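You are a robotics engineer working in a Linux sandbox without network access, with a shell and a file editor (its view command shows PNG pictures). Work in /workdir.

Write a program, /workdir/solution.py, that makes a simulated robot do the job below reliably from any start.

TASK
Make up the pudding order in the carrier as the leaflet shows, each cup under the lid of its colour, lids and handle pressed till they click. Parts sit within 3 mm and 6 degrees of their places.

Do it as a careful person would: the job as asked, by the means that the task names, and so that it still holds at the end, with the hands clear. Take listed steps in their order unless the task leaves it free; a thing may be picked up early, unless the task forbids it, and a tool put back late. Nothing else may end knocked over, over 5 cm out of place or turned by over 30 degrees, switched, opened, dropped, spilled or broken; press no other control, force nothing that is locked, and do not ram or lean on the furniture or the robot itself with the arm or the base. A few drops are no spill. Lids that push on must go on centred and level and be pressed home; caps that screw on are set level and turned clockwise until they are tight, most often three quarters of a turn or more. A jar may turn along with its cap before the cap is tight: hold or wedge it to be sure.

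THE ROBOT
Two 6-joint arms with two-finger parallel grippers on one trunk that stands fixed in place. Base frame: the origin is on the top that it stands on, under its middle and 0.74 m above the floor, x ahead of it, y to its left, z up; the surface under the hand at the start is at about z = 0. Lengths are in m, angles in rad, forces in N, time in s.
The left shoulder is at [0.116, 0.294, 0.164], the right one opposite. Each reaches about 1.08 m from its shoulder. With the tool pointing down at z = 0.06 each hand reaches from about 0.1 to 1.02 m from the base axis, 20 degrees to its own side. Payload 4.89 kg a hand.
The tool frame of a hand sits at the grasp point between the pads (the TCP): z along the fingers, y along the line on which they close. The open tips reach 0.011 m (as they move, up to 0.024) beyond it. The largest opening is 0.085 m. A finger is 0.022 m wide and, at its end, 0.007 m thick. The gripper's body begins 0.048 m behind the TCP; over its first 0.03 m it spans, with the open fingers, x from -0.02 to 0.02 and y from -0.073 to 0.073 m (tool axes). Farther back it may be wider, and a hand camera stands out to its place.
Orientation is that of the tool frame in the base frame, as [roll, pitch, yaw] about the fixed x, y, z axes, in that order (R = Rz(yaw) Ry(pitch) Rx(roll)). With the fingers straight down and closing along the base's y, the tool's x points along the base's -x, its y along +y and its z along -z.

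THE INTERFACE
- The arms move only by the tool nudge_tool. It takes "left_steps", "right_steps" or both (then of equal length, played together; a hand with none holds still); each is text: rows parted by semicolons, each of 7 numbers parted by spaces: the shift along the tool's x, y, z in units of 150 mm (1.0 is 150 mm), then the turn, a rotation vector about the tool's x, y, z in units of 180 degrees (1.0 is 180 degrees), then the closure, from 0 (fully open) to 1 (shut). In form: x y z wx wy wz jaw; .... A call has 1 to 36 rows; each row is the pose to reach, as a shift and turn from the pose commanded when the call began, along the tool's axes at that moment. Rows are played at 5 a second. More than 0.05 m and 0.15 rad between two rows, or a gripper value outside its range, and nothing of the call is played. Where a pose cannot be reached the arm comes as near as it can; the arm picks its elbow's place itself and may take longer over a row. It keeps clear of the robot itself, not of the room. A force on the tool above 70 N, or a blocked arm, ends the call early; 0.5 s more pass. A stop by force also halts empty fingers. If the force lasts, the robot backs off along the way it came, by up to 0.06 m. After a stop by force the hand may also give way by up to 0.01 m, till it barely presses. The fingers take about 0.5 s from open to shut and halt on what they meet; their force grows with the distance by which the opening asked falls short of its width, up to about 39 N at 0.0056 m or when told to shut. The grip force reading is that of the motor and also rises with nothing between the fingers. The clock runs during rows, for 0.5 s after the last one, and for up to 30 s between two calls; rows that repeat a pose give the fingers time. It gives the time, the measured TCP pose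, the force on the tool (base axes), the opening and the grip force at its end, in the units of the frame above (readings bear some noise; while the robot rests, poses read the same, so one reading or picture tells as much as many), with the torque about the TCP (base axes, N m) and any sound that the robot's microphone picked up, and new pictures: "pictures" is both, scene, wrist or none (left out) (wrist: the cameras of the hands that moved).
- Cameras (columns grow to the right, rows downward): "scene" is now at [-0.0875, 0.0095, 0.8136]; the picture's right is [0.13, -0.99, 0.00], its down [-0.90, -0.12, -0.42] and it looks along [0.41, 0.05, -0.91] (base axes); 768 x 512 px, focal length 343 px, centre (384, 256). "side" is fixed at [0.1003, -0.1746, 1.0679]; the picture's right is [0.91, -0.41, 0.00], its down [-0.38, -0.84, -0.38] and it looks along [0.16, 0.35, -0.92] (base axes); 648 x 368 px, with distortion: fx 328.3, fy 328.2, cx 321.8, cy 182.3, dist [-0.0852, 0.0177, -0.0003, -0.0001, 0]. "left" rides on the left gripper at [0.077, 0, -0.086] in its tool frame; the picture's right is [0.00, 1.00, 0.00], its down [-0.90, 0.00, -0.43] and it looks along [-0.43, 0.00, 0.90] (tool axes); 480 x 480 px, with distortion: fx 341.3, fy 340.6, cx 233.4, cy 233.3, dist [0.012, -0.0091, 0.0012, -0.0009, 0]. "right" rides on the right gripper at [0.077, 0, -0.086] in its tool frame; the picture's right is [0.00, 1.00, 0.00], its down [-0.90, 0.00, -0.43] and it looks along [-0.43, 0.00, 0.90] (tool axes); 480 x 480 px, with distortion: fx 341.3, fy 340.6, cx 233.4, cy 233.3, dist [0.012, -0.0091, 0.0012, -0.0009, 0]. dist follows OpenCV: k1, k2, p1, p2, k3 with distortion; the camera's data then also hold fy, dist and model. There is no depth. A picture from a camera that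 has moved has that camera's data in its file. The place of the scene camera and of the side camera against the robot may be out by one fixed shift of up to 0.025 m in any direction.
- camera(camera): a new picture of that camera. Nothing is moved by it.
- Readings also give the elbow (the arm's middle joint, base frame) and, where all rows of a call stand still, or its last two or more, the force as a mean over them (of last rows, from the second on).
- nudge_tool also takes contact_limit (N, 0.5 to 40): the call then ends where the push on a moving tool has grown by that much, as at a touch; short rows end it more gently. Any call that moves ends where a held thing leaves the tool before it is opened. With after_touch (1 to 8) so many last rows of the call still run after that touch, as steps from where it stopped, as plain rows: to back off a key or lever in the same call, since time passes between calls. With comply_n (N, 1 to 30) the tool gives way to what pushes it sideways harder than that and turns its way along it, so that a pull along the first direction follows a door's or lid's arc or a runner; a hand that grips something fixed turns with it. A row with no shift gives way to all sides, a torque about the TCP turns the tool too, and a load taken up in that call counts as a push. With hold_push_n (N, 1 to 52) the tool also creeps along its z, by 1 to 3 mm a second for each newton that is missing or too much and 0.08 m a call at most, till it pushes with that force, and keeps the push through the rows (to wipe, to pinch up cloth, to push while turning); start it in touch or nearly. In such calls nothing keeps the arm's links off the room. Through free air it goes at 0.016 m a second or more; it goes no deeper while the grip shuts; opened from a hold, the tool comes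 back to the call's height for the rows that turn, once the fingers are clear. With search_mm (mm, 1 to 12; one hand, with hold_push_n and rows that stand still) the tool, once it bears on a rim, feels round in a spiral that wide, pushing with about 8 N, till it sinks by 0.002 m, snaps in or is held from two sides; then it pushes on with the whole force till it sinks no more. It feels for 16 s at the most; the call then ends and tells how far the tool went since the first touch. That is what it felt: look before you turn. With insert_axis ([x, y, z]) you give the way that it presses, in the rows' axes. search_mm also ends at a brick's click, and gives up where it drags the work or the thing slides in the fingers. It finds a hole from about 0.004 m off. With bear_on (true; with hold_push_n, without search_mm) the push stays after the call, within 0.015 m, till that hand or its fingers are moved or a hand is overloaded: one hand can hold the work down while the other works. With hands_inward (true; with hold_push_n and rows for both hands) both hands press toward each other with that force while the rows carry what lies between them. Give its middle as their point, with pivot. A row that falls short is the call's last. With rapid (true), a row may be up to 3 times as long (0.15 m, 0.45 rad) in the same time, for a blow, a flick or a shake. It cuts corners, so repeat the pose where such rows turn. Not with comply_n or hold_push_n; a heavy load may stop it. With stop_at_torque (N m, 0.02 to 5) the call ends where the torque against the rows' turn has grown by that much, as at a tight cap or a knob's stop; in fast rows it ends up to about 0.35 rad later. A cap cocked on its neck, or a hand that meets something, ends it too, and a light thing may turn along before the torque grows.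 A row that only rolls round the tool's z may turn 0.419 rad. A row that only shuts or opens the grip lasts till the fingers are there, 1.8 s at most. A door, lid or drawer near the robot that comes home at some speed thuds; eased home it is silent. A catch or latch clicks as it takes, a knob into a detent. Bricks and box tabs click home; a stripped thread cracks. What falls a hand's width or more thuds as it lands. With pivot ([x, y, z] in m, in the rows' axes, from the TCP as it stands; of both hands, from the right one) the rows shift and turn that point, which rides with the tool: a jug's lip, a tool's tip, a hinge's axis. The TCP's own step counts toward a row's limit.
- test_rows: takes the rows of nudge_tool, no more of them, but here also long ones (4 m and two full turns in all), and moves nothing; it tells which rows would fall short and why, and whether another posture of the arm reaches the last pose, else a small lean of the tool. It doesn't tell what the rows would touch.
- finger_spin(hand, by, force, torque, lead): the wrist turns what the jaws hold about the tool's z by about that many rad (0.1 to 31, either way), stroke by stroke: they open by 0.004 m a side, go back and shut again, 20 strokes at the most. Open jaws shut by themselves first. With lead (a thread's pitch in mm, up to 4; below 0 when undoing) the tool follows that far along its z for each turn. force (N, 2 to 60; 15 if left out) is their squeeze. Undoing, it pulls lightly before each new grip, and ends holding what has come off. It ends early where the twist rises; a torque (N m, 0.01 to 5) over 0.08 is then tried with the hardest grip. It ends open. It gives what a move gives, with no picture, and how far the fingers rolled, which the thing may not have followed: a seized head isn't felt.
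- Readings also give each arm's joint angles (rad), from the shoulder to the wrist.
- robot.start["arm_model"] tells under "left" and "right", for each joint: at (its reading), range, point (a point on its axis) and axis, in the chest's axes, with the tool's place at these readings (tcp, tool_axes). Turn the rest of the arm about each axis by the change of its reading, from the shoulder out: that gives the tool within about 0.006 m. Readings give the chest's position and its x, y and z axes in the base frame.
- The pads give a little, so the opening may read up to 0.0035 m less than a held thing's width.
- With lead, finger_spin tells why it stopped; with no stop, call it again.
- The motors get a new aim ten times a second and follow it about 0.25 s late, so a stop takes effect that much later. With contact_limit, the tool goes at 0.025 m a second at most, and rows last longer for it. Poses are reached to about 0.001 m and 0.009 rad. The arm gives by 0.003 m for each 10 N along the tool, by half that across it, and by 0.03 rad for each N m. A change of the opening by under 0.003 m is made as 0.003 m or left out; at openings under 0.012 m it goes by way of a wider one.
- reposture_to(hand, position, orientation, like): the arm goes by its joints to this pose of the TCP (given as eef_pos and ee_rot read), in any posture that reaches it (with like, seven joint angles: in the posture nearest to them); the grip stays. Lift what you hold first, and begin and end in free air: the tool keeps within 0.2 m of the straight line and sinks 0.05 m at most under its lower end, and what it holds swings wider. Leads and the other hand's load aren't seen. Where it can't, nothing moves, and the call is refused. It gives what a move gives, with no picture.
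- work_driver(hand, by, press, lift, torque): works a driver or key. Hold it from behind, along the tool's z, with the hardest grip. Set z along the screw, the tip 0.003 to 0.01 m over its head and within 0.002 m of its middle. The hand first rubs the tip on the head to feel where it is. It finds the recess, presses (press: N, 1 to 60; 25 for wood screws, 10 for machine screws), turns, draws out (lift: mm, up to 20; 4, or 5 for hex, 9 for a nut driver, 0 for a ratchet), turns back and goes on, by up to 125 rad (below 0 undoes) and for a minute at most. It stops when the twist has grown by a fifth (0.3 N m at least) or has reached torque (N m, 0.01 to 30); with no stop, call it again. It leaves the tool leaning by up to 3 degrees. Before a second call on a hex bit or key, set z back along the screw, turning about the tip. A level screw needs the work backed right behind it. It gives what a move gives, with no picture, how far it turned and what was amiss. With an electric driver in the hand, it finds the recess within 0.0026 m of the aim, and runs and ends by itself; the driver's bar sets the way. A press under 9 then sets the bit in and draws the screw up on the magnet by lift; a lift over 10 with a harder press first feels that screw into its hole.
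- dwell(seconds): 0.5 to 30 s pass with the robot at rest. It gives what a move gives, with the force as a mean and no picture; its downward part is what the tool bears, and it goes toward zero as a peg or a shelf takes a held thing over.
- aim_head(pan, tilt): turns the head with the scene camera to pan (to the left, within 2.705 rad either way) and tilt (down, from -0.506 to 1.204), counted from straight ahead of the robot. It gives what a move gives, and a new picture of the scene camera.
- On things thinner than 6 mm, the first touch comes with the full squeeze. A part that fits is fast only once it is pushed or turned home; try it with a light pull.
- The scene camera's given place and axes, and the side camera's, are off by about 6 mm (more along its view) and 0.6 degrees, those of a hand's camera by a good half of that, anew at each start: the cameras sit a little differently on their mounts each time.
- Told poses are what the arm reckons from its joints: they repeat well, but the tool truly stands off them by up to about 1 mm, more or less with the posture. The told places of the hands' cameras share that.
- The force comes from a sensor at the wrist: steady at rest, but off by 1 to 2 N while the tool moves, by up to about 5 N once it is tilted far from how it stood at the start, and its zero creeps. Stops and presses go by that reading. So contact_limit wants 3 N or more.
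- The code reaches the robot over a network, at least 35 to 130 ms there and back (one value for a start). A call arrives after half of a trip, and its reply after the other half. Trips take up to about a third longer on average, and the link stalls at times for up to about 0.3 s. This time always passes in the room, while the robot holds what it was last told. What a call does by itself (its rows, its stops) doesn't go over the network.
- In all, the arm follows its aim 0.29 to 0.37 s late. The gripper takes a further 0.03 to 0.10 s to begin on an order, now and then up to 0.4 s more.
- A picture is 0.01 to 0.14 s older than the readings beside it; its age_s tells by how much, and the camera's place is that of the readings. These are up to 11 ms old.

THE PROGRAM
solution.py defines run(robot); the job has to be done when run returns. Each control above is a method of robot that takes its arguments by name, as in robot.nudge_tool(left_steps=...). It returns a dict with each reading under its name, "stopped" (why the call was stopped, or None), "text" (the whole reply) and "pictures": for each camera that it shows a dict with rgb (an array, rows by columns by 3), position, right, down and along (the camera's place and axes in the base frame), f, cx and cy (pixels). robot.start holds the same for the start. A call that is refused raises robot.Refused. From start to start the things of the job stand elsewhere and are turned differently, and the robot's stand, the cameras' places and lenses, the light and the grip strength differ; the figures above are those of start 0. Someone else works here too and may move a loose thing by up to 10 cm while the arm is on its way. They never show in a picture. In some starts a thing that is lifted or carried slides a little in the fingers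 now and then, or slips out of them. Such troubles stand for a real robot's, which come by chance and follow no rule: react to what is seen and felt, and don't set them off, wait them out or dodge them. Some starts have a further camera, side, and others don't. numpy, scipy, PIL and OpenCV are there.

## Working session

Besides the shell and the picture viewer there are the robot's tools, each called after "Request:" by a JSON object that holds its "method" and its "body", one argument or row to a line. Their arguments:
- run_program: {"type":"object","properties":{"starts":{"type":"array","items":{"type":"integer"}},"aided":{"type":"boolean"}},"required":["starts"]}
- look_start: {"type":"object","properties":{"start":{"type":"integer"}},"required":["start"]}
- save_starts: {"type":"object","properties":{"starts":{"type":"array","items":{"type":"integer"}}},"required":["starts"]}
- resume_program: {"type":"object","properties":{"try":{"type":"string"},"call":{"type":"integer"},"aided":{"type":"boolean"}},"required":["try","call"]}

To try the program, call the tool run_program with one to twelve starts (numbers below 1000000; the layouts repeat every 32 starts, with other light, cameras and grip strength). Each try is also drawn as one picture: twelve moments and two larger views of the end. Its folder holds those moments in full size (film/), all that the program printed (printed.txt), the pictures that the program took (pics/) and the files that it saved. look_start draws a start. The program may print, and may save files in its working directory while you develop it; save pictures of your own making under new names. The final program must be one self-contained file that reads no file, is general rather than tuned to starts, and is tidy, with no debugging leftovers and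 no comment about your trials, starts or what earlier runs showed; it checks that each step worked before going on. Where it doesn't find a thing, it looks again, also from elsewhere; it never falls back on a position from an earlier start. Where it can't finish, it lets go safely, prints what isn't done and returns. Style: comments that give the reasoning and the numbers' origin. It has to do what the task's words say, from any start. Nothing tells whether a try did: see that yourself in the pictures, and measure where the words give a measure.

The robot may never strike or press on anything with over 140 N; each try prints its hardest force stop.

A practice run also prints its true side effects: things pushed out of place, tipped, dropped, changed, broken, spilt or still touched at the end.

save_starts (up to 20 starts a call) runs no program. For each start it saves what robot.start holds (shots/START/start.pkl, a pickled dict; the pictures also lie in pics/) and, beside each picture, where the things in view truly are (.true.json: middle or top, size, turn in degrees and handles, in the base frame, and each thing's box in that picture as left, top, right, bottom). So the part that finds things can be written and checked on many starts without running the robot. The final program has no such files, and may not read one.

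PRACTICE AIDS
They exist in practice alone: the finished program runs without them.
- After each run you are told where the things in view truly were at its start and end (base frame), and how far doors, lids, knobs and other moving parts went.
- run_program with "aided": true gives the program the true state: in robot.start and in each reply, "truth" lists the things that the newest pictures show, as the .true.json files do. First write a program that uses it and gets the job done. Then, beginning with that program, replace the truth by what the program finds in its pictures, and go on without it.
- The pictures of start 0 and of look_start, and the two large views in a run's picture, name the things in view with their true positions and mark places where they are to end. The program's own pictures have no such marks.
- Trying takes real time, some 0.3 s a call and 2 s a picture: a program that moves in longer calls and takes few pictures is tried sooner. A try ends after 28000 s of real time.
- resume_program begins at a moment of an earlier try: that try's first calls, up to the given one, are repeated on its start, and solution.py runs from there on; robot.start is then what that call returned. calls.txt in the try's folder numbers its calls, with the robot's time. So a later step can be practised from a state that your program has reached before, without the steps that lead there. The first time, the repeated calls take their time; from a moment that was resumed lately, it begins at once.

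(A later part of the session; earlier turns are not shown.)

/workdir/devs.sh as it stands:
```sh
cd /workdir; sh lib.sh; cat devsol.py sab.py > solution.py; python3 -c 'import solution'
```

```bash
cd /workdir && cat parts/e_task.py | sed -n 1,345p
```

```text
# ----------------------------------------------------------------------------
# Grasps
# ----------------------------------------------------------------------------

# pose: the tool in the thing's frame; width: what the jaws meet; cost: how much it is disliked.
Grasp = namedtuple("Grasp", "pose width cost")


def grasp(height, width, depth, lean=0.0, yaw=0.0, slope=None):
    """The pads meet the thing at this height on its axis, depth from their ends. slope is the
    tool's lean against the table; on a low thing it takes the pads' lower corner to clear that."""
    slope = lean if slope is None else slope
    corner = np.clip(0.04 * slope, -0.007, 0.007) if depth < 0.008 else 0
    pose = shift(0, 0, height) @ downward(yaw, lean) @ shift(corner, 0, depth - tip_reach(width))
    return Grasp(pose, width, 3 * abs(slope))


def both_ways(*sizes):
    return [0.0] + [sign * size for size in sizes for sign in (1, -1)]


def from_the_side(heights, width, yaws, frame=np.eye(4), depths=(0.0075, 0.005)):
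    """Grasps across a lying rod along the frame's z axis, the best height first."""
    return [Grasp(frame @ found.pose, width, found.cost / 3 + 20 * abs(height - heights[0]) - 100 * depth)
            for height, yaw, side, slope, depth in itertools.product(
                heights, yaws, (1, -1), both_ways(0.3, 0.6), depths)
            for found in [grasp(height, width, depth, side * PI / 2 + slope, yaw, slope)]]


SPOON_FACES, SPOON_EDGES = 0.0135, 0.0176        # the widths of the stack of spoons

# From above, as the parts are put into the carrier: a cup by its rim, a lid by its raised
# middle, the spoons by their heads, the handle by its bar. The tool leans where it has to.
SEATING_GRASPS = {
    "cup": [grasp(0.058, 0.061, 0.018, lean) for lean in both_ways(0.2, 0.4, 0.6, 0.8, 0.95)],
    "lid": [grasp(0.0125, 0.0525, 0.0045, lean) for lean in both_ways(0.15, 0.3, 0.45, 0.6)],
    "spoons": [grasp(0.079, width, 0.009, lean, yaw) for lean in both_ways(0.2, 0.4, 0.6, 0.8)
               for yaw, width in ((0, SPOON_FACES), (PI / 2, SPOON_EDGES))],
    "handle": [grasp(0.112, 0.016, 0.014), grasp(0.112, 0.016, 0.006)._replace(cost=0.5)],
}
# For a part that lies on its side or upside down, and is to be handed over the right way up.
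TURNING_GRASPS = {
    "cup": ([grasp(0.018, 0.051, 0.012, PI + slope, slope=slope) for slope in both_ways(0.3)]
            + from_the_side((0.02,), 0.0525, (0,), depths=(0.013,))),
    "lid": [grasp(0.003, 0.068, 0.006, PI + slope, slope=slope) for slope in both_ways(0.3)],
    "spoons": from_the_side((0.03, 0.015), 0.019, (0, PI / 2)),
    "handle": from_the_side((0.058, 0.047, 0.069, 0.08), 0.014, np.arange(4) * PI / 4),
}
# Any hold will do to move a part out of a tight spot: the ends of the spoon pack, the foot of
# the handle or either half of its bar, a lid by its flange or, standing on edge, by its faces.
SHIFTING_GRASPS = {
    "cup": [],
    "lid": ([grasp(0.003, 0.068, 0.004, slope) for slope in both_ways(0.3, 0.6)]
            + from_the_side((0,), 0.016, (PI / 2,), shift(0, 0, 0.008) @ turn("y", PI / 2), (-0.008, -0.018))),
    "spoons": (from_the_side((0.045, 0.006), 0.019, (0, PI / 2)) + from_the_side((0.075,), SPOON_FACES, (0,))
               + from_the_side((0.075,), SPOON_EDGES, (PI / 2,))),
    "handle": (from_the_side((0.014, 0.006), 0.023, np.arange(4) * PI / 4)
               + from_the_side((0.027, 0.035), 0.016, (0, PI / 2), shift(0, 0, 0.112) @ turn("y", PI / 2))),
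}
# The jaws close this far under the width; 5.6 mm gives the full 39 N. The thin cup gets less.
SQUEEZE = {"cup": 0.004, "lid": 0.007, "spoons": 0.006, "handle": 0.012}
ENTRY, RELEASE = 0.017, 0.012    # how much wider than the thing the jaws open, to take and to leave it
CARRY_HEIGHT = 0.09              # clear of the lids in the carrier
NEAR = 0.032                     # from here the tips, or a carried part, are about to enter
WITHDRAW = shift(0, 0, -0.06)    # how a hand backs away from a part that it has handed over
CLICK_FORCE = 50                 # push fits need 45 N at most
GENTLE_FORCE = 8                 # enough to slide down a chamfer, too little to swing in the grip
CLICKING = ("lid", "handle")
# A part that stops less than this above its place has entered it. The carrier's holes are 26 mm
# deep; the slim parts get more of that, as they may have slid down in the grip unseen.
ENTERED = {"cup": 0.01, "lid": 0.005, "spoons": 0.016, "handle": 0.02}
# Where a part that stands on the rim of its place is tried next, along the hand's x and y.
# The holes leave 2 mm of play all round, and between the pads a part can slide along x only.
PROBES = sorted(((0.00175 * i, 0.003 * j) for i in range(-6, 7) for j in (-1, 0, 1) if (i + j) % 2 == 0),
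                key=lambda probe: np.hypot(probe[0], 2 * probe[1]))[1:]
ATTEMPTS = 8


def raised(poses, height):
    return shift(0, 0, height) @ poses


def backed(poses, height):
    """Tool poses drawn back along their fingers until they are so much higher, or, if they
    are far from vertical, by twice that."""
    return poses @ shift(0, 0, height / np.minimum(poses[..., 2, 2], -0.5))


def next_side(choice, angle):
    """A hold on the spoons' heads a quarter turn on, where their stack has its other width."""
    return Grasp(turn("z", angle) @ choice.pose, SPOON_FACES + SPOON_EDGES - choice.width, 0)


def entry(width):
    return min(width + ENTRY, FULL_OPENING)


def least_room(arm):
    """The clearance that a plan needs. Once the part is held, its grip is as it is."""
    return -SLACK if arm.load or arm.other.load else 0


def carry_lift(pose):
    """How far a part is lifted from this pose to travel."""
    return max(CARRY_HEIGHT - pose[2, 3], 0.06)


# ----------------------------------------------------------------------------
# Planning who does what, and how
# ----------------------------------------------------------------------------

class Planner:
    def __init__(self, rig, world):
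        self.rig, self.world = rig, world
        self.failures = np.empty((0, 4, 4))      # tool poses at which a grasp went wrong

    def rests(self, arm):
        """High poses for an idle arm. Swung inward, its shoulder frees the table beside its base.
        Swung outward, it sweeps over the table, which has to wait till the tall spoons are found."""
        stances = ((-0.8, 0.42, 0.42), (-1.45, 0.42, 0.42), (-0.3, 0.36, 0.5), (0.0, 0.3, 0.58),
                   (0.35, 0.26, 0.68), (0.7, 0.22, 0.7), (1.1, 0.16, 0.72))
        return [arm.stance(*stance) for stance in stances[3 if self.world.spoons.pose is None else 0:]]

    def make_room(self, arm, stops, opening, part=None):
        """Moves the other arm, if need be, to a rest that lets arm visit the stops, each a
        (hover pose, working pose, load on the way there). Returns whether there is one."""
        idle = arm.other
        poses = np.concatenate([np.linspace(hover, pose, 4) for hover, pose, _ in stops])
        stay = [idle.aim] if idle.aim[2, 3] > 0.35 or idle.load else []
        rests = [rest for rest in stay + ([] if idle.load else self.rests(idle))
                 if arm.clearance(poses, opening, CLOSE_GAP, (rest, idle.width), part).min() > least_room(arm)]
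        for tries, rest in itertools.product((0, 40), rests):
            starts = [arm.aim] + [stop[0] for stop in stops]
            if any(arm.route(start, hover, opening, (rest, idle.width), load, part if load else None, tries) is None
                   for start, (hover, _, load) in zip(starts, stops)):
                continue
            if rest is idle.aim:
                return True
            if idle.route(idle.aim, rest, idle.width, arm.as_obstacle, tries=tries) is not None:
                idle.travel(rest)
                return True
        return False

    def go(self, arm, goal):
        """Takes an empty hand to a pose in free air if it can; returns whether it did."""
        if not self.make_room(arm, [(goal, goal, None)], max(arm.width, arm.opening)):
            return False
        arm.travel(goal)
        return True

    @staticmethod
    def rate(arm, part, poses, hovers, width, opening, other=None):
        """How good working poses are, each reached from its hover pose; -inf if not at all."""
        room = np.minimum.reduce([
            arm.clearance(stop, jaws, gap, other, part) for stop, jaws, gap in (
                (poses, width, CLOSE_GAP), (poses, opening, CLOSE_GAP),
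                ((2 * poses + hovers) / 3, opening, CLOSE_GAP), (hovers, opening, TRAVEL_GAP))])
        roll = arm.kinematics.solve(poses)[0][:, 5]
        far = np.maximum(norm(poses[:, :2, 3] - arm.kinematics.shoulder[:2]) - 0.55, 0)
        uneven = np.abs(poses[:, 2, 1])          # one pad above the other
        rating = np.interp(room, (-SLACK, 0.004, 0.02), (-2, 0.2, 1)) - 0.08 * np.abs(roll) - far - 3 * uneven
        return np.where(room > least_room(arm), rating, -np.inf)

    def takings(self, part, grasps):
        """The ways to take a part where it is, as (rating, arm, grasp), best first."""
        options = []
        for arm, choice in itertools.product(self.rig.arms, grasps):
            held = part.spins @ choice.pose
            held = held[(part.pose @ held)[:, 2, 2] < -0.55]
            if len(held):
                poses = part.pose @ held
                rating = self.rate(arm, part, poses, backed(poses, carry_lift(part.pose)),
                                   choice.width, entry(choice.width)) - choice.cost
                # Within about 10 mm and 25 degrees of a failure counts against it; two rule it out.
                apart = np.linalg.norm((poses[:, None] - self.failures) * (1, 1, 1, 60), axis=(2, 3))
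                rating -= np.array([0, 1, np.inf])[np.minimum(np.sum(apart < 0.6, 1), 2)]
                options += [(rating[i], arm, choice._replace(pose=held[i]))
                            for i in np.argsort(-rating)[:7:3] if rating[i] > -np.inf]
        return sorted(options, key=lambda option: -option[0])

    def seating(self, arm, part, choice):
        """The best way to seat a part held like this: its rating, the part's turn about its own
        axis, and the stop for make_room."""
        seat = self.world.seat_of(part)
        poses = seat @ part.spins @ choice.pose
        hovers = raised(poses, carry_lift(seat))
        rating = self.rate(arm, part, poses, hovers, choice.width, choice.width + RELEASE)
        # With the camera over the carrier's middle, most of the carrier shows beside the load.
        rating += 0.6 * poses[:, :2, 0] @ unit(self.world.carrier.pose[:2, 3] - seat[:2, 3])
        best = rating.argmax()
        return rating[best], part.spins[best], (hovers[best], poses[best], (part.kind, inverse(choice.pose)))

    def parking(self, arm, part, choice):
        """Stops that put a part held like this down on a free spot, the best first: in one of its
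        ways of resting or, failing that, as it hangs from an upright hand."""
        places = grid(np.arange(0.16, 0.5, 0.04), np.arange(-0.4, 0.41, 0.04), [0.0])
        free = [thing.distance(places) for thing in self.world.known() if thing is not part]
        free += [norm(places[:, :2] - each.kinematics.shoulder[:2]) - 0.2 for each in self.rig.arms]
        if self.world.carrier.pose is None:
            free.append(norm(places - self.world.carrier.last_place) - 0.22)     # it may be 0.1 m from there
        free = np.min(free, 0)
        liking = np.where(free > 0.045, 5 * np.minimum(free, 0.1) - norm(places - part.place), -np.inf)
        best = [index for index in np.argsort(-liking)[:24:2] if liking[index] > -np.inf]
        rests = [min(rest @ part.spins, key=lambda pose: (pose @ choice.pose)[2, 2]) for rest in RESTS[part.kind]]
        hanging = downward() @ inverse(choice.pose)
        lowest = min(apply(hanging, piece.points)[:, 2].min() for piece in PIECES[part.kind])
        rests.append(raised(hanging, max(-lowest, tip_reach(choice.width) + 0.003)))
        stops = []
        for rest in rests if best else []:
            centred = shift(*-apply(rest, part.middle[None])[0, :2]) @ rest
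            poses = shift(*places[best].T)[:, None] @ turn("z", np.arange(12) * PI / 6) @ centred @ choice.pose
            poses = poses.reshape(-1, 4, 4)
            hovers = raised(poses, CARRY_HEIGHT)
            rating = self.rate(arm, part, poses, hovers, choice.width, choice.width + RELEASE)
            rating += np.repeat(liking[best], 12)
            stops += [(hovers[i], poses[i], (part.kind, inverse(choice.pose)))
                      for i in np.argsort(-rating)[:9:3] if rating[i] > -np.inf]
        return stops

    @staticmethod
    def taking_stop(part, choice):
        pose = part.pose @ choice.pose
        return backed(pose, carry_lift(part.pose)), pose, None

    def direct(self, part):
        """One arm takes the part and seats it. Clears the way and returns (arm, grasp), or None."""
        options = []
        for rating, arm, choice in self.takings(part, SEATING_GRASPS[part.kind])[:40]:
            seat_rating, _, stop = self.seating(arm, part, choice)
            if seat_rating > -np.inf:
                options.append((rating + seat_rating, arm, choice, stop))
        for _, arm, choice, stop in sorted(options, key=lambda option: -option[0]):
            if self.make_room(arm, [self.taking_stop(part, choice), stop], entry(choice.width), part):
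                return arm, choice
        return None

    def relay(self, part):
        """One arm only moves the part to a better spot. Clears the way and returns (arm, grasp), or None."""
        grasps = SEATING_GRASPS[part.kind] + TURNING_GRASPS[part.kind] + SHIFTING_GRASPS[part.kind]
        for _, arm, choice in self.takings(part, grasps)[:20]:
            for stop in self.parking(arm, part, choice)[:2]:
                if self.make_room(arm, [self.taking_stop(part, choice), stop], entry(choice.width), part):
                    return arm, choice
        return None

    def receiving(self, taker, part, pose, giving):
        """The taker's best grasp on a part that the giver holds at this pose, or None."""
        options = []
        for choice in SEATING_GRASPS[part.kind]:
            if choice.cost <= 0.5:
                held = part.spins @ choice.pose
                rating = self.rate(taker, part, pose @ held, pose @ held @ shift(0, 0, -0.07),
                                   choice.width, entry(choice.width), giving)
                withdrawn = (giving[0] @ WITHDRAW, giving[1])
                rating[taker.clearance(pose @ held, choice.width, CLOSE_GAP, withdrawn, part) < 0] = -np.inf
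                rating += 3 * np.abs((pose @ held)[:, 2, 1]) - choice.cost       # in the air, any roll will do
                options.append((rating.max(), choice._replace(pose=held[rating.argmax()])))
        rating, choice = max(options, key=lambda option: option[0])
        return choice if rating > -np.inf else None

    def hand_over(self, part):
        """One hand takes the part as it lies and turns it in the air, so that the other can take
        its top. Clears the way and returns (giver, grasp, giver's pose at the meeting), or None."""
        x, y, z, yaw = grid((0.2, 0.28, 0.36), np.arange(-0.25, 0.26, 0.1), (0.11, 0.16, 0.22),
                            np.arange(12) * PI / 6).T
        # Low down, over the bare table, a fall would do the least harm.
        below = np.stack([x, y, 0 * x], -1)
        bare = np.minimum.reduce([thing.distance(below) for thing in self.world.known() if thing is not part])
        liking = 6 * np.minimum(bare, 0.12) - 6 * z
        for _, giver, choice in self.takings(part, TURNING_GRASPS[part.kind])[:30]:
            taker = giver.other
            if self.seating(taker, part, SEATING_GRASPS[part.kind][0])[0] == -np.inf:
                continue
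            # Gripped from below, it is passed between two level hands; from the side, upright.
            turned = downward(0, PI / 2) @ inverse(choice.pose) if choice.pose[2, 2] > 0.8 else np.eye(4)
            meetings = shift(x, y, z) @ turn("z", yaw) @ turned
            givings = meetings @ choice.pose
            room = np.minimum(*(giver.clearance(poses, choice.width + RELEASE, TRAVEL_GAP, ignore=part)
                                for poses in (givings, givings @ WITHDRAW)))
            # The root of the taker's upper arm has to swing past the part.
            room = np.minimum(room, norm(below[:, :2] - taker.kinematics.shoulder[:2]) - 0.28)
            rating = np.where(room > 0, 40 * np.minimum(room, 0.02) + liking, -np.inf)
            for index in np.argsort(-rating)[:min(60, np.sum(room > 0))]:
                giving = givings[index]
                if self.receiving(taker, part, meetings[index], (giving, choice.width + RELEASE)) is None:
                    continue
                stops = [self.taking_stop(part, choice), (giving, giving, (part.kind, inverse(choice.pose)))]
                if self.make_room(giver, stops, entry(choice.width), part):
                    return giver, choice, giving
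        return None


# ----------------------------------------------------------------------------
# The job
# ----------------------------------------------------------------------------

class Job:
    def __init__(self, robot):
        self.world = World()
        self.rig = Rig(robot, self.world)
        self.eyes = Eyes(self.rig, self.world)
        self.plan = Planner(self.rig, self.world)

    # -- Looking --

    def survey(self, rounds):
        """Pictures of the whole table, from more and more sides while some thing has not been seen."""
        views, looks = [], ((0.36, 0.45, 0.5, 0.4), (0.36, 0.45, -0.5, 0.4), (0.38, 0.42, 0.0, 0.7))
        for done, swing in enumerate((0.3, 0.7, 1.0, -0.1, -0.7), 1):
            for arm in self.rig.arms:
                arm.opening = FULL_OPENING
                for out, height, sideways, lean in looks:
                    pose = arm.stance(swing, out, height) @ turn("x", sideways * arm.kinematics.side) @ turn("y", lean)
                    if self.plan.go(arm, pose):
                        views.append(self.eyes.snap(arm))
            self.eyes.search(views)
            unseen = {thing for thing in self.world.things if thing.pose is None and thing.last_place is None}
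            if done >= rounds and (not unseen or done > 2 and unseen == {self.world.holder}):
                break
        return views

    def look_round(self, point, count, arms):
        """Close pictures of a point, from sides that differ as much as the arms allow."""
        yaw, lean = grid(np.arange(12) * PI / 6, (0.15, 0.5, 0.8)).T
        poses = shift(*point) @ downward(yaw, lean) @ shift(*-(CAMERA_PLACE + 0.3 * CLEAR_SIGHT))
        sights = np.linspace(point, apply(poses, CAMERA_PLACE[None])[:, 0], 10)[1:-2]
        hidden = np.any([thing.distance(sights).min(0) < 0 for thing in self.world.known()
                         if thing.distance(point[None])[0] > 0], 0)
        options = []
        for arm in arms:
            arm.opening = FULL_OPENING
            joints, _ = arm.kinematics.solve(poses)
            in_the_way = arm.kinematics.links(joints)[:6] + arm.other.kinematics.links(arm.other.joints)[:2] + HEAD_POST
            free = np.minimum.reduce([segment_distance(sights, start, end).min(0) - radius
                                      for start, end, radius in in_the_way])
            usable = np.flatnonzero((arm.clearance(poses, FULL_OPENING, TRAVEL_GAP) > 0) & (free > 0))
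            far = norm(point - arm.kinematics.shoulder)
            liking = 10 * np.minimum(free, 0.05) - 0.1 * np.abs(joints[:, 5]) - far - hidden
            options += [(liking[index], arm, poses[index]) for index in usable]
        views, used = [], []
        while options and len(views) < count:
            unlike = [min([np.linalg.norm((pose - old)[:3, :3]) for old in used], default=0) for *_, pose in options]
            _, arm, pose = options.pop(np.argmax(np.add(unlike, [option[0] for option in options])))
```

```bash
cd /workdir && cat parts/e_task.py | sed -n 346,670p
```

```text
            if self.plan.go(arm, pose):
                views.append(self.eyes.snap(arm))
                used.append(pose)
        return views

    def get_bearings(self):
        """Finds everything, and learns how the cameras sit by looking at the carrier from all round."""
        for rounds in (1, 2, 3):
            views = self.survey(rounds)
            if self.world.carrier.pose is not None:
                for arm in self.rig.arms:
                    views += self.look_round(self.world.carrier.place, 4, [arm])
                if self.eyes.calibrate(views):
                    self.take_stock(views)
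                    return
            for thing in self.world.things:
                thing.pose = None
        raise Setback("the carrier was not found")

    def take_stock(self, views):
        """Checks every thing against these pictures, and goes looking for those that are lost:
        wherever their colour shows, nearest to their last place first."""
        self.eyes.review(views)
        for thing in self.world.things:
            if thing.pose is None and not thing.seated:
                spots = list(self.eyes.seeds(thing, views))
                if thing.last_place is not None:
                    spots.sort(key=lambda spot: norm((spot - thing.last_place)[:2]))
                    spots.insert(1, np.append(thing.last_place[:2], 0.03))
                self.look_for(thing, spots)

    def look_for(self, thing, spots):
        """Looks closely at one spot after another, until a find leaves no doubt; else takes the best."""
        finds = [(0, None)]
        for spot in spots:
            finds.append(self.eyes.examine(thing, self.look_round(spot, 3, self.rig.arms), spot))
            if finds[-1][0] > CONVINCING:
                break
        thing.pose = max(finds, key=lambda find: find[0])[1]
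        self.world.follow_carrier()

    # -- Taking and leaving --

    def take(self, arm, part, choice, away, other):
        """Grips a part, and returns the grasp as it has turned out. away(pose, distance) is the way
        back from the gripping pose; other is the other arm as an obstacle."""
        arm.opening = entry(choice.width)
        planned, pose = part.place, part.pose @ choice.pose
        hover = away(pose, 0.07 if arm.other.load else carry_lift(part.pose))
        # The stack of spoons looks much the same from all sides; the jaws tell which they have met.
        by_heads = choice.width in (SPOON_FACES, SPOON_EDGES)
        arm.travel(hover)
        try:
            for _ in range(2):
                before = part.pose
                self.eyes.watch(arm, part)
                if part.pose is None or norm(part.place - planned) > 0.02:
                    raise Setback(f"the {part.name} is not where it was")
                spun = heading(inverse(before) @ part.pose)
                if by_heads and abs(spun) > PI / 4:
                    choice = next_side(choice, -np.sign(spun) * PI / 2)
                pose = part.pose @ choice.pose
                if arm.clearance(pose[None], arm.opening, CLOSE_GAP, other, part)[0] < -SLACK:
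                    raise Setback(f"there is no room for the fingers at the {part.name}")
                arm.straight(away(pose, NEAR))
            if arm.feel_to(pose, 4):
                raise Setback(f"the fingers met something on the way to the {part.name}")
            arm.jaws(choice.width - SQUEEZE[part.kind])
            if by_heads and abs(arm.width - choice.width) > (SPOON_EDGES - SPOON_FACES) / 2:
                choice = next_side(choice, PI / 2)
                arm.jaws(choice.width - SQUEEZE[part.kind])
            if not arm.holding or abs(arm.width - choice.width) > 0.004:
                arm.jaws(entry(max(arm.width, choice.width)))
                if part.grip is None:
                    part.lose()
                raise Setback(f"the {part.name} was not gripped properly")
        except Setback:
            self.plan.failures = np.append(self.plan.failures, [pose], 0)
            arm.straight(hover)
            raise
        return choice

    def lift(self, arm, part, choice):
        height = carry_lift(part.pose)
        choice = self.take(arm, part, choice, backed, arm.other.as_obstacle)
        arm.hold(part, inverse(choice.pose))
        arm.straight(backed(arm.aim, height))

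    def let_go(self, arm):
        width = arm.width
        arm.release()
        arm.jaws(width + RELEASE)

    def park(self, arm):
        """Puts what the hand holds down on a free spot of the table."""
        part = arm.load
        self.eyes.watch(arm)
        choice = Grasp(inverse(part.grip), arm.width, 0)
        for stop in self.plan.parking(arm, part, choice):
            if self.plan.make_room(arm, [stop], arm.width, part):
                hover, pose, _ = stop
                arm.travel(hover)
                try:
                    arm.feel_to(raised(pose, -0.003), 3)
                    self.let_go(arm)
                finally:
                    arm.straight(hover)
                part.lose()
                self.look_for(part, [part.last_place])
                return
        raise Setback(f"there is no spot to put the {part.name} down")

    def pass_across(self, giver, part, giving):
        """Hands a held part to the other hand."""
        taker = giver.other
        giver.travel(giving)
        other = (giver.pose, giver.width + RELEASE)
        choice = self.plan.receiving(taker, part, part.pose, other)
        if choice is None:
            raise Setback(f"the {part.name} cannot be handed over as it is held")
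        choice = self.take(taker, part, choice, lambda pose, distance: pose @ shift(0, 0, -distance), other)
        self.let_go(giver)
        taker.hold(part, inverse(choice.pose))
        giver.straight(giver.aim @ WITHDRAW)
        self.eyes.watch(giver, part)

    def pick(self, part):
        """Gets a part into a hand that can seat it, and returns that arm."""
        for _ in range(3):
            if plan := self.plan.direct(part):
                self.lift(plan[0], part, plan[1])
                return plan[0]
            if slant(part.pose) > 0.8 and (plan := self.plan.hand_over(part)):
                self.lift(plan[0], part, plan[1])
                self.pass_across(plan[0], part, plan[2])
                return plan[0].other
            if not (plan := self.plan.relay(part)):
                break
            self.lift(plan[0], part, plan[1])
            self.park(plan[0])
            if part.pose is None:
                break
        raise Setback(f"no way was found to take the {part.name} to its place")

    # -- Seating --

    def bring(self, arm, part):
        """Carries a held part to just over its seat; returns the tool poses for hovering and seated."""
        carrier = self.world.carrier
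        for _ in range(3):
            rating, spin, stop = self.plan.seating(arm, part, Grasp(inverse(part.grip), arm.width, 0))
            if rating == -np.inf or not self.plan.make_room(arm, [stop], arm.width, part):
                raise Setback(f"the {part.name} cannot be seated as it is held")
            hover, planned, _ = stop
            arm.travel(hover)
            for _ in range(2):
                self.eyes.watch(arm, carrier)
                if carrier.pose is None:
                    arm.straight(hover)
                    raise Setback("the carrier is not where it was")
                pose = self.world.seat_of(part) @ spin @ inverse(part.grip)
                change = to_vector(inverse(planned) @ pose)
                if norm(change[:3]) > 0.015 or norm(change[3:]) > 0.12:
                    arm.straight(hover)
                    break
                arm.straight(raised(pose, 0.014 if part.kind == "lid" else NEAR + ENTERED[part.kind]))
            else:
                return hover, pose
        raise Setback(f"the {part.name} could not be lined up with its place")

    def push(self, arm, part, home):
        """Lowers the tool by feel to the height home. Once the part has entered, it is pushed until
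        it clicks or, if it has no catch, just until it stands. Returns whether it has entered."""
        free, limit = arm.force[2], CLICK_FORCE if part.kind in CLICKING else 3
        self.rig.heard.clear()
        for _ in range(40):
            above, bearing = arm.pose[2, 3] - home, arm.force[2] - free
            entered = self.clicked() or above < ENTERED[part.kind]
            if self.clicked() or above < -0.008 or bearing > (limit if entered else GENTLE_FORCE):
                break
            if bearing < 2 and above > 0.005:
                arm.feel_to(raised(arm.aim, home + 0.001 - arm.aim[2, 3]), 4)
            # The arm gives 3 mm to 10 N, so each step adds 6 N at most.
            arm.play([raised(arm.aim, -0.002)] * 3, pressing=True)
        arm.play([raised(arm.aim, arm.pose[2, 3] - arm.aim[2, 3])] * 2)
        return entered

    def clicked(self):
        return any("snap" in sound or "click" in sound for sound in self.rig.heard)

    def press(self, arm, part):
        """Presses a part home with the shut fingertips, which cannot slide as a grip can."""
        hover, top = arm.aim, self.world.seat_of(part) @ shift(*2 * part.middle)
        home = shift(*top[:3, 3]) @ downward(tool_state(hover)[3]) @ shift(0, 0, -tip_reach(0))
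        try:
            arm.jaws(0)
            arm.straight(raised(home, 0.012))
            self.push(arm, part, home[2, 3])
        finally:
            arm.straight(hover)
            arm.jaws(FULL_OPENING)

    def seat(self, arm, part):
        hover, pose = self.bring(arm, part)
        probes = list(np.array(PROBES) @ turn("z", tool_state(pose)[3])[:2, :2].T)
        try:
            while not self.push(arm, part, pose[2, 3]):
                if not probes:
                    raise Setback(f"the {part.name} does not go in")
                arm.straight(raised(arm.aim, 0.005))
                arm.straight(shift(*probes.pop(0), arm.aim[2, 3] - pose[2, 3]) @ pose)
            self.let_go(arm)
            part.pose = self.world.seat_of(part)
        finally:
            arm.straight(raised(arm.aim, hover[2, 3] - arm.aim[2, 3]))
        clicks = part.kind in CLICKING
        if clicks and not self.clicked():
            self.press(arm, part)
        part.seated = True
        view = self.eyes.watch(arm, self.world.carrier)
        if clicks and self.clicked():
            return
        # One picture only shows gross faults; the last inspection is the exact one.
        error = None if clicks or part.pose is None else self.eyes.misfit(part, [view])
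        if error is None or norm(error[:3]) > 0.008 or norm(error[3:]) > 0.2:
            part.lose()
            raise Setback(f"the {part.name} does not sit in its place")
        if part.kind == "cup":
            # It has 1.5 mm of play in its well, and its lid has to meet it where it stands.
            for each in (part, self.world.lids[part.colour]):
                each.seat = each.seat @ shift(*np.clip(error[:2], -0.0015, 0.0015))

    # -- The whole order --

    def stand_clear(self):
        """Puts down what the hands hold and raises both arms to a rest."""
        for arm in self.rig.arms:
            if arm.load:
                self.park(arm)
        for arm in sorted(self.rig.arms, key=lambda arm: arm.aim[2, 3]):
            any(self.plan.go(arm, rest) for rest in self.plan.rests(arm))

    def persist(self, step, thing):
        """Does a step with a thing. After a setback the hands clear away, everything is looked
        at anew, and the step is tried again."""
        for attempt in range(ATTEMPTS):
            # The controller often allows 12 mm more than the planner, and does no harm where it does not.
            self.rig.leeway = np.clip(0.004 * (attempt - 1), 0, 0.012)
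            try:
                if attempt:
                    self.stand_clear()
                    self.take_stock(self.survey((attempt + 1) // 2))
                for needed in (self.world.carrier, thing):
                    if needed.pose is None:
                        raise Setback(f"the {needed.name} is lost from sight")
                return step(thing)
            except Setback as setback:
                print(f"Trying again: {setback}.")
        raise Setback(f"no more tries are left for the {thing.name}")

    def place(self, part):
        # After a setback it may turn out to stand in its place after all.
        if part.kind not in CLICKING and self.is_home(self.world.offset(part)):
            part.seated = True
        else:
            self.seat(self.pick(part), part)

    @staticmethod
    def is_home(error):
        """The task's 3 mm and 6 degrees, and a third more for the error of measuring."""
        return error is not None and norm(error[:3]) < 0.004 and norm(error[3:]) < 0.14

    def inspect(self, carrier):
        """Looks at the order from three sides. Spoons that are out of their place count as lost.
        What has clicked is fast, and pulling it off again would do more harm than good."""
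        views = self.look_round(carrier.place + (0, 0, 0.04), 3, self.rig.arms)
        if len(views) < 2 or self.eyes.track(carrier, views) < TRACKED:
            raise Setback("the carrier could not be inspected")
        # The cups are hidden by now, but each lid is fast on its cup and shows where that stands.
        for part in self.world.parts[len(WELLS):]:
            if not self.is_home(self.eyes.misfit(part, views)):
                print(f"The {part.name} does not seem to sit right.")
                if part.kind not in CLICKING:
                    part.lose()

    def do(self):
        """The leaflet's steps in their order: the four cups, the lids, the spoons, the handle."""
        self.get_bearings()
        for _ in range(2):
            for part in self.world.parts:
                if not part.seated:
                    self.persist(self.place, part)
            self.persist(self.inspect, self.world.carrier)
            if all(part.seated for part in self.world.parts):
                break
        self.stand_clear()

    def give_up(self):
        """Sets down whatever is still held, straight below if there is no better spot."""
        with contextlib.suppress(Setback):
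            self.stand_clear()
        for arm in self.rig.arms:
            with contextlib.suppress(Setback):
                if arm.load:
                    above = arm.aim
                    arm.feel_to(raised(above, -above[2, 3]), 3)
                    self.let_go(arm)
                    arm.straight(above)


def run(robot):
    job = Job(robot)
    try:
        job.do()
    except Exception as trouble:     # whatever it is, the hands must not be left holding a part
        print(f"Stopping: {trouble}.")
        job.give_up()
    left = [part.name for part in job.world.parts if not part.seated]
    print(f"Not done: {', '.join(left)}." if left else "The order is made up.")
```

```bash
cd /workdir && sh devs.sh && cat parts/d_motion.py
```

```text
# ----------------------------------------------------------------------------
# Moving the arms
# ----------------------------------------------------------------------------

class Setback(Exception):
    """A step did not go as planned; it may be tried again."""


# Gaps kept in planning. test_rows shows that the controller refuses to come within 28 mm of
# the big links and 22 mm of the head's pole, and within 0.1 rad of a joint's end.
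LINK_GAP, POLE_GAP, POST_GAP, JOINT_GAP = 0.031, 0.026, 0.007, 0.13
TRAVEL_GAP = 0.012           # from things and from the other hand while travelling
CLOSE_GAP = 0.002            # from them on the last, slow stretch
SLACK = 0.002                # how far a closer look may eat into the gaps of a plan
LINK_BULK = 0.02             # the links' ends reach this much beyond their capsules
ROOT_RADIUS = 0.09           # the root of the upper arm hangs low enough to brush the spoon pack
ROW_SHIFT, ROW_TURN = 0.03, 0.12     # per row, well under the limits of 0.05 m and 0.15 rad


def tool_state(pose):
    """A tool pose as x, y, z, yaw and its tilt from the vertical (a rotation vector's x and y)."""
    upright = pose @ turn("y", -PI)
    tilt = unit(np.cross([0, 0, 1], upright[:3, 2])) * slant(upright)
    yaw = heading(from_vector([0, 0, 0, *-tilt]) @ upright)
    return np.array([*pose[:3, 3], yaw, *(turn("z", -yaw)[:2, :3] @ tilt)])


def state_pose(states):
    x, y, z, yaw = states[:, :4].T
    tilt = shift(0 * x)
    tilt[:, :3, :3] = Rotation.from_rotvec(np.pad(states[:, 4:], ((0, 0), (0, 1)))).as_matrix()
    return shift(x, y, z) @ turn("z", yaw) @ tilt @ turn("y", PI)


def sweep(corners):
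    """Tool poses, one to a row, through the given states. The arm lags, so it eases into
    each corner in order not to cut it."""
    states = []
    for first, last in zip(corners, corners[1:]):
        count = int(max(norm((last - first)[:3]) / ROW_SHIFT, norm((last - first)[3:]) / ROW_TURN)) + 3
        middle = np.arange(count) + 0.5
        progress = np.cumsum(np.minimum(1, np.minimum(middle, count - middle) / 2))
        states.extend(first + np.outer(progress / progress[-1], last - first))
    return state_pose(np.array(states))


class Arm:
    def __init__(self, rig, hand):
        self.rig, self.hand = rig, hand
        self.kinematics = Kinematics(rig.reply, hand)
        self.aim = self.pose         # the pose last commanded; rows count from it
        self.opening = min(self.width, FULL_OPENING)
        self.load = self.firm_grip = None

    def reading(self, name):
        return self.rig.reply[f"{self.hand}_{name}"]

    @property
    def pose(self):
        pose = shift(*self.reading("eef_pos"))
        pose[:3, :3] = Rotation.from_euler("xyz", self.reading("ee_rot")).as_matrix()
        return pose

    @property
    def joints(self):
        return np.delete(self.reading("joint angles"), 2)        # the third of seven is a dummy

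    @property
    def width(self):
        return min(self.reading("gripper_width"), FULL_OPENING)

    @property
    def holding(self):
        """Whether something keeps the jaws from the opening asked."""
        return self.width > self.opening + 0.0015

    @property
    def force(self):
        return np.array(self.rig.reply.get(f"{self.hand}_mean force", self.reading("force")))

    @property
    def other(self):
        return next(arm for arm in self.rig.arms if arm is not self)

    @property
    def as_obstacle(self):
        return self.pose, self.width

    def stance(self, swing, out, height, lean=0.0):
        """The tool pose with the arm swung toward the middle by swing and reaching out so far."""
        side = self.kinematics.side
        return (shift(*self.kinematics.shoulder[:2]) @ turn("z", side * swing)
                @ shift(out, side * WRIST_SIDE, height) @ downward(0, lean))

    # -- Planning --

    def gaps(self, poses, opening, gap, other=None, ignore=None, load=None):
        """For each obstacle, by how much (m) each tool pose keeps its gap; negative where it does not.

        other is the other arm's (pose, opening), or None to leave that arm out.
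        load is (kind, grip) of a carried thing; ignore is a thing that may be touched.
        """
        joints, slack = self.kinematics.solve(poses)
        links = self.kinematics.links(joints)
        shape = hand_balls(opening)
        if load:
            carried = CARRIED[load[0]]
            shape = np.vstack([shape, np.hstack([apply(load[1], carried[:, :3]), carried[:, 3:]])])
        centres, radii = [apply(poses, shape[:, :3])], [shape[:, 3]]
        for (start, end, radius), count in zip(links[:1:-1], (3, 4, 4, 9, 3, 8, 4)):
            centres.append(np.moveaxis(np.linspace(start, end, count), 0, -2))
            radii.append(np.full(count, radius))
        centres, radii = np.concatenate(centres, -2), np.concatenate(radii)
        hand, with_wrist, everything = slice(len(shape)), slice(len(shape) + 11), slice(None)

        def from_capsule(capsule, part):
            start, end, radius = capsule
            distance = segment_distance(centres[:, part], start[..., None, :], end[..., None, :])
            return (distance - radii[part]).min(-1) - radius

        link_gap = LINK_GAP - self.rig.leeway
        gaps = [0.1 * (slack - JOINT_GAP), from_capsule(links[5], hand) - link_gap]
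        gaps += [from_capsule(link, with_wrist) - link_gap for link in links[:4]]
        gaps += [from_capsule(capsule, with_wrist) - POST_GAP for capsule in HEAD_POST]
        gaps += [from_capsule(HEAD_POST[2], slice(with_wrist.stop, None)) - POLE_GAP]
        if other:
            their_joints, _ = self.other.kinematics.solve(other[0])
            gaps += [from_capsule(link, everything) - link_gap
                     for link in self.other.kinematics.links(their_joints)]
            theirs = hand_balls(other[1])
            near = (norm(centres - other[0][:3, 3]) < 0.25).any(-1)
            apart = np.full(len(poses), np.inf)
            kept = radii + np.where(np.arange(len(radii)) < hand.stop, gap, link_gap)
            apart[near] = (norm(centres[near][:, :, None] - apply(other[0], theirs[:, :3]))
                           - kept[:, None] - theirs[:, 3]).min((1, 2))
            gaps.append(apart)

        # Against the room the upper arm counts by its root alone; the rest of it is high up.
        centres, radii = centres[:, :-11], radii[:-11] + gap
        radii[hand.stop:] += LINK_BULK
        radii[-1] = ROOT_RADIUS
        for thing in self.rig.world.known():
            if thing is not ignore and thing is not self.load:
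                spare = 0.008 if thing.kind == "leaflet" else 0        # it is measured less well
                gaps.append((thing.distance(centres) - radii).min(-1) - spare)
        # The table, the wall behind the leaflet, and what stands on the benches to either side,
        # none of it taller than the leaflet.
        x, y, z = np.moveaxis(centres, -1, 0)
        benches = np.maximum(np.minimum(0.7 - np.abs(y), np.maximum(0.5 - x, 0.6 - np.abs(y))), z - 0.3)
        gaps.append((np.minimum.reduce([z + 0.001, 0.76 - x, benches]) - radii).min(-1))
        return np.array(gaps)

    def clearance(self, *situation, **more):
        return self.gaps(*situation, **more).min(0)

    def route(self, start, goal, opening, other, load=None, ignore=None, tries=120):
        """Tool poses that lead clear from start to goal, or None: straight if that will do,
        else up and over, round the arm's base, or by corners spread over the space above."""
        ends = np.array([start, goal])
        at_ends = self.gaps(ends, opening, TRAVEL_GAP, other, ignore, load)
        if at_ends[:, 1].min() < -TRAVEL_GAP / 2:
            return None
        # What is too near at either end may stay as near on the way.
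        needed = at_ends.min(1, keepdims=True, initial=0) - SLACK

        def clear(poses):
            return np.all(self.gaps(poses, opening, TRAVEL_GAP, other, ignore, load) > needed)

        # The wrist cannot turn through its end stop, so its angles at both ends give the way round.
        first, last = tool_state(start), tool_state(goal)
        joints, _ = self.kinematics.solve(ends)
        change = self.kinematics.side * (np.diff(joints[:, 0]) - np.diff(joints[:, 5]))[0]
        last[3] = first[3] + change + wrap(last[3] - first[3] - change)

        base = self.kinematics.shoulder[:2] @ (1, 1j)

        def on_arc(shares):
            """States on the way that swings round the arm's base."""
            corners = first + np.outer(shares, last - first)
            near, far = (state[:2] @ (1, 1j) - base for state in (first, last))
            arc = base + near * (far / near) ** np.asarray(shares)
            corners[:, 0], corners[:, 1] = arc.real, arc.imag
            return corners

        def ways():
            yield np.empty((0, 6))
            for shares, rise in itertools.product(((0, 1), (0, 0.33, 0.67, 1)), (0.03, 0.07, 0.13)):
                corners = on_arc(shares)
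                corners[:, 2] = np.maximum(corners[:, 2], corners[:, 2].min() + rise)
                yield corners
            chance = np.random.default_rng(0)
            for attempt in range(tries):
                count = 1 + attempt % 3
                spread = min(1, 0.25 + attempt / 40)
                yield on_arc(np.sort(chance.uniform(0, 1, count))) + spread * chance.uniform(
                    (-0.2, -0.2, 0, -0.6, 0, 0), (0.2, 0.2, 0.2, 0.6, 0, 0), (count, 6))

        for corners in ways():
            if len(corners) and not clear(state_pose(corners)):
                continue
            poses = sweep([first, *corners, last])
            joints, _ = self.kinematics.solve(np.concatenate([[start], poses]))
            if np.abs(np.diff(joints, axis=0)).max() < 0.5 and clear(poses[2::4]) and clear(poses):
                return poses
        return None

    # -- Acting --

    def play(self, poses, pressing=False, **options):
        """Runs through the tool poses; returns whether the call was stopped on the way.

        Rows count from the pose last commanded, which is never told. Unless the tool presses on
        something, the measured pose stands for it, so that no error can build up.
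        """
        poses = np.array(poses)
        while len(poses):
            rows = to_vector(inverse(self.aim) @ poses[:36])
            # A rotation vector wraps at half a turn, so a call ends before that.
            far = np.flatnonzero(norm(rows[:, 3:]) > 2.8)
            rows = rows[:far[0]] if len(far) else rows
            closure = np.clip(1 - self.opening / FULL_OPENING, 0, 1)
            text = ";".join(" ".join(f"{value:.5f}" for value in (*row[:3] / 0.15, *row[3:] / PI, closure))
                            for row in rows)
            reply = self.rig.call("nudge_tool", **{f"{self.hand}_steps": text}, **options)
            goal, poses = poses[len(rows) - 1], poses[len(rows):]
            miss = to_vector(inverse(goal) @ self.pose)
            fell_short = (any("out of reach" in key for key in reply)
                          and (norm(miss[:3]) > 0.003 or norm(miss[3:]) > 0.03))
            self.aim = goal if pressing and not fell_short and not reply["stopped"] else self.pose
            if self.load:
                self.load.pose = self.pose @ self.load.grip
                if not self.holding or "left the tool" in (reply["stopped"] or ""):
                    part, self.load = self.load, None
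                    part.lose()
                    raise Setback(f"the {part.name} slipped out of the {self.hand} hand")
            if fell_short:
                raise Setback(f"the {self.hand} arm fell short of a pose")
            if reply["stopped"]:
                return True
        return False

    def follow(self, poses):
        if self.play([*poses, poses[-1]]):
            raise Setback(f"the {self.hand} arm was stopped: {self.rig.reply['stopped']}")

    def straight(self, goal):
        """A short, exact move through free air."""
        first, last = tool_state(self.aim), tool_state(goal)
        last[3] = first[3] + wrap(last[3] - first[3])
        self.follow(sweep([first, last]))
        if norm(self.pose[:3, 3] - goal[:3, 3]) > 0.0006:
            self.follow([goal])

    def travel(self, goal):
        load = (self.load.kind, self.load.grip) if self.load else None
        poses = self.route(self.aim, goal, max(self.width, self.opening), self.other.as_obstacle, load)
        if poses is None:
            raise Setback(f"the {self.hand} arm has no clear way")
        self.follow(poses)

    def feel_to(self, goal, limit):
        """Creeps straight to the goal; returns whether a push of limit newtons ended it sooner."""
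        step = to_vector(inverse(self.aim) @ goal)
        count = int(max(norm(step[:3]) / 0.0025, norm(step[3:]) / 0.03)) + 1
        poses = [self.aim @ from_vector(step * (row + 1) / count) for row in range(count)]
        return self.play(poses, contact_limit=limit)

    def hold(self, part, grip):
        self.load, self.firm_grip = part, grip
        part.grip, part.pose = grip, self.pose @ grip

    def release(self):
        self.load.grip, self.load = None, None

    def jaws(self, opening):
        self.opening = np.clip(opening, 0, FULL_OPENING)
        self.play([self.aim] * 3)


class Rig:
    """The robot with its latest reply, its two arms and what it has heard."""

    def __init__(self, robot, world):
        self.robot, self.world = robot, world
        self.reply = robot.start
        self.heard = []
        self.leeway = 0.0            # by how much plans may undercut LINK_GAP
        self.arms = [Arm(self, hand) for hand in HANDS]

    def call(self, name, **arguments):
        try:
            reply = getattr(self.robot, name)(**arguments)
        except self.robot.Refused as refusal:
            raise Setback(f"{name} was refused: {refusal}") from refusal
        if "left_eef_pos" in reply:
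            self.reply = reply
        if reply.get("heard"):
            self.heard.append(str(reply["heard"]))
        return reply
```

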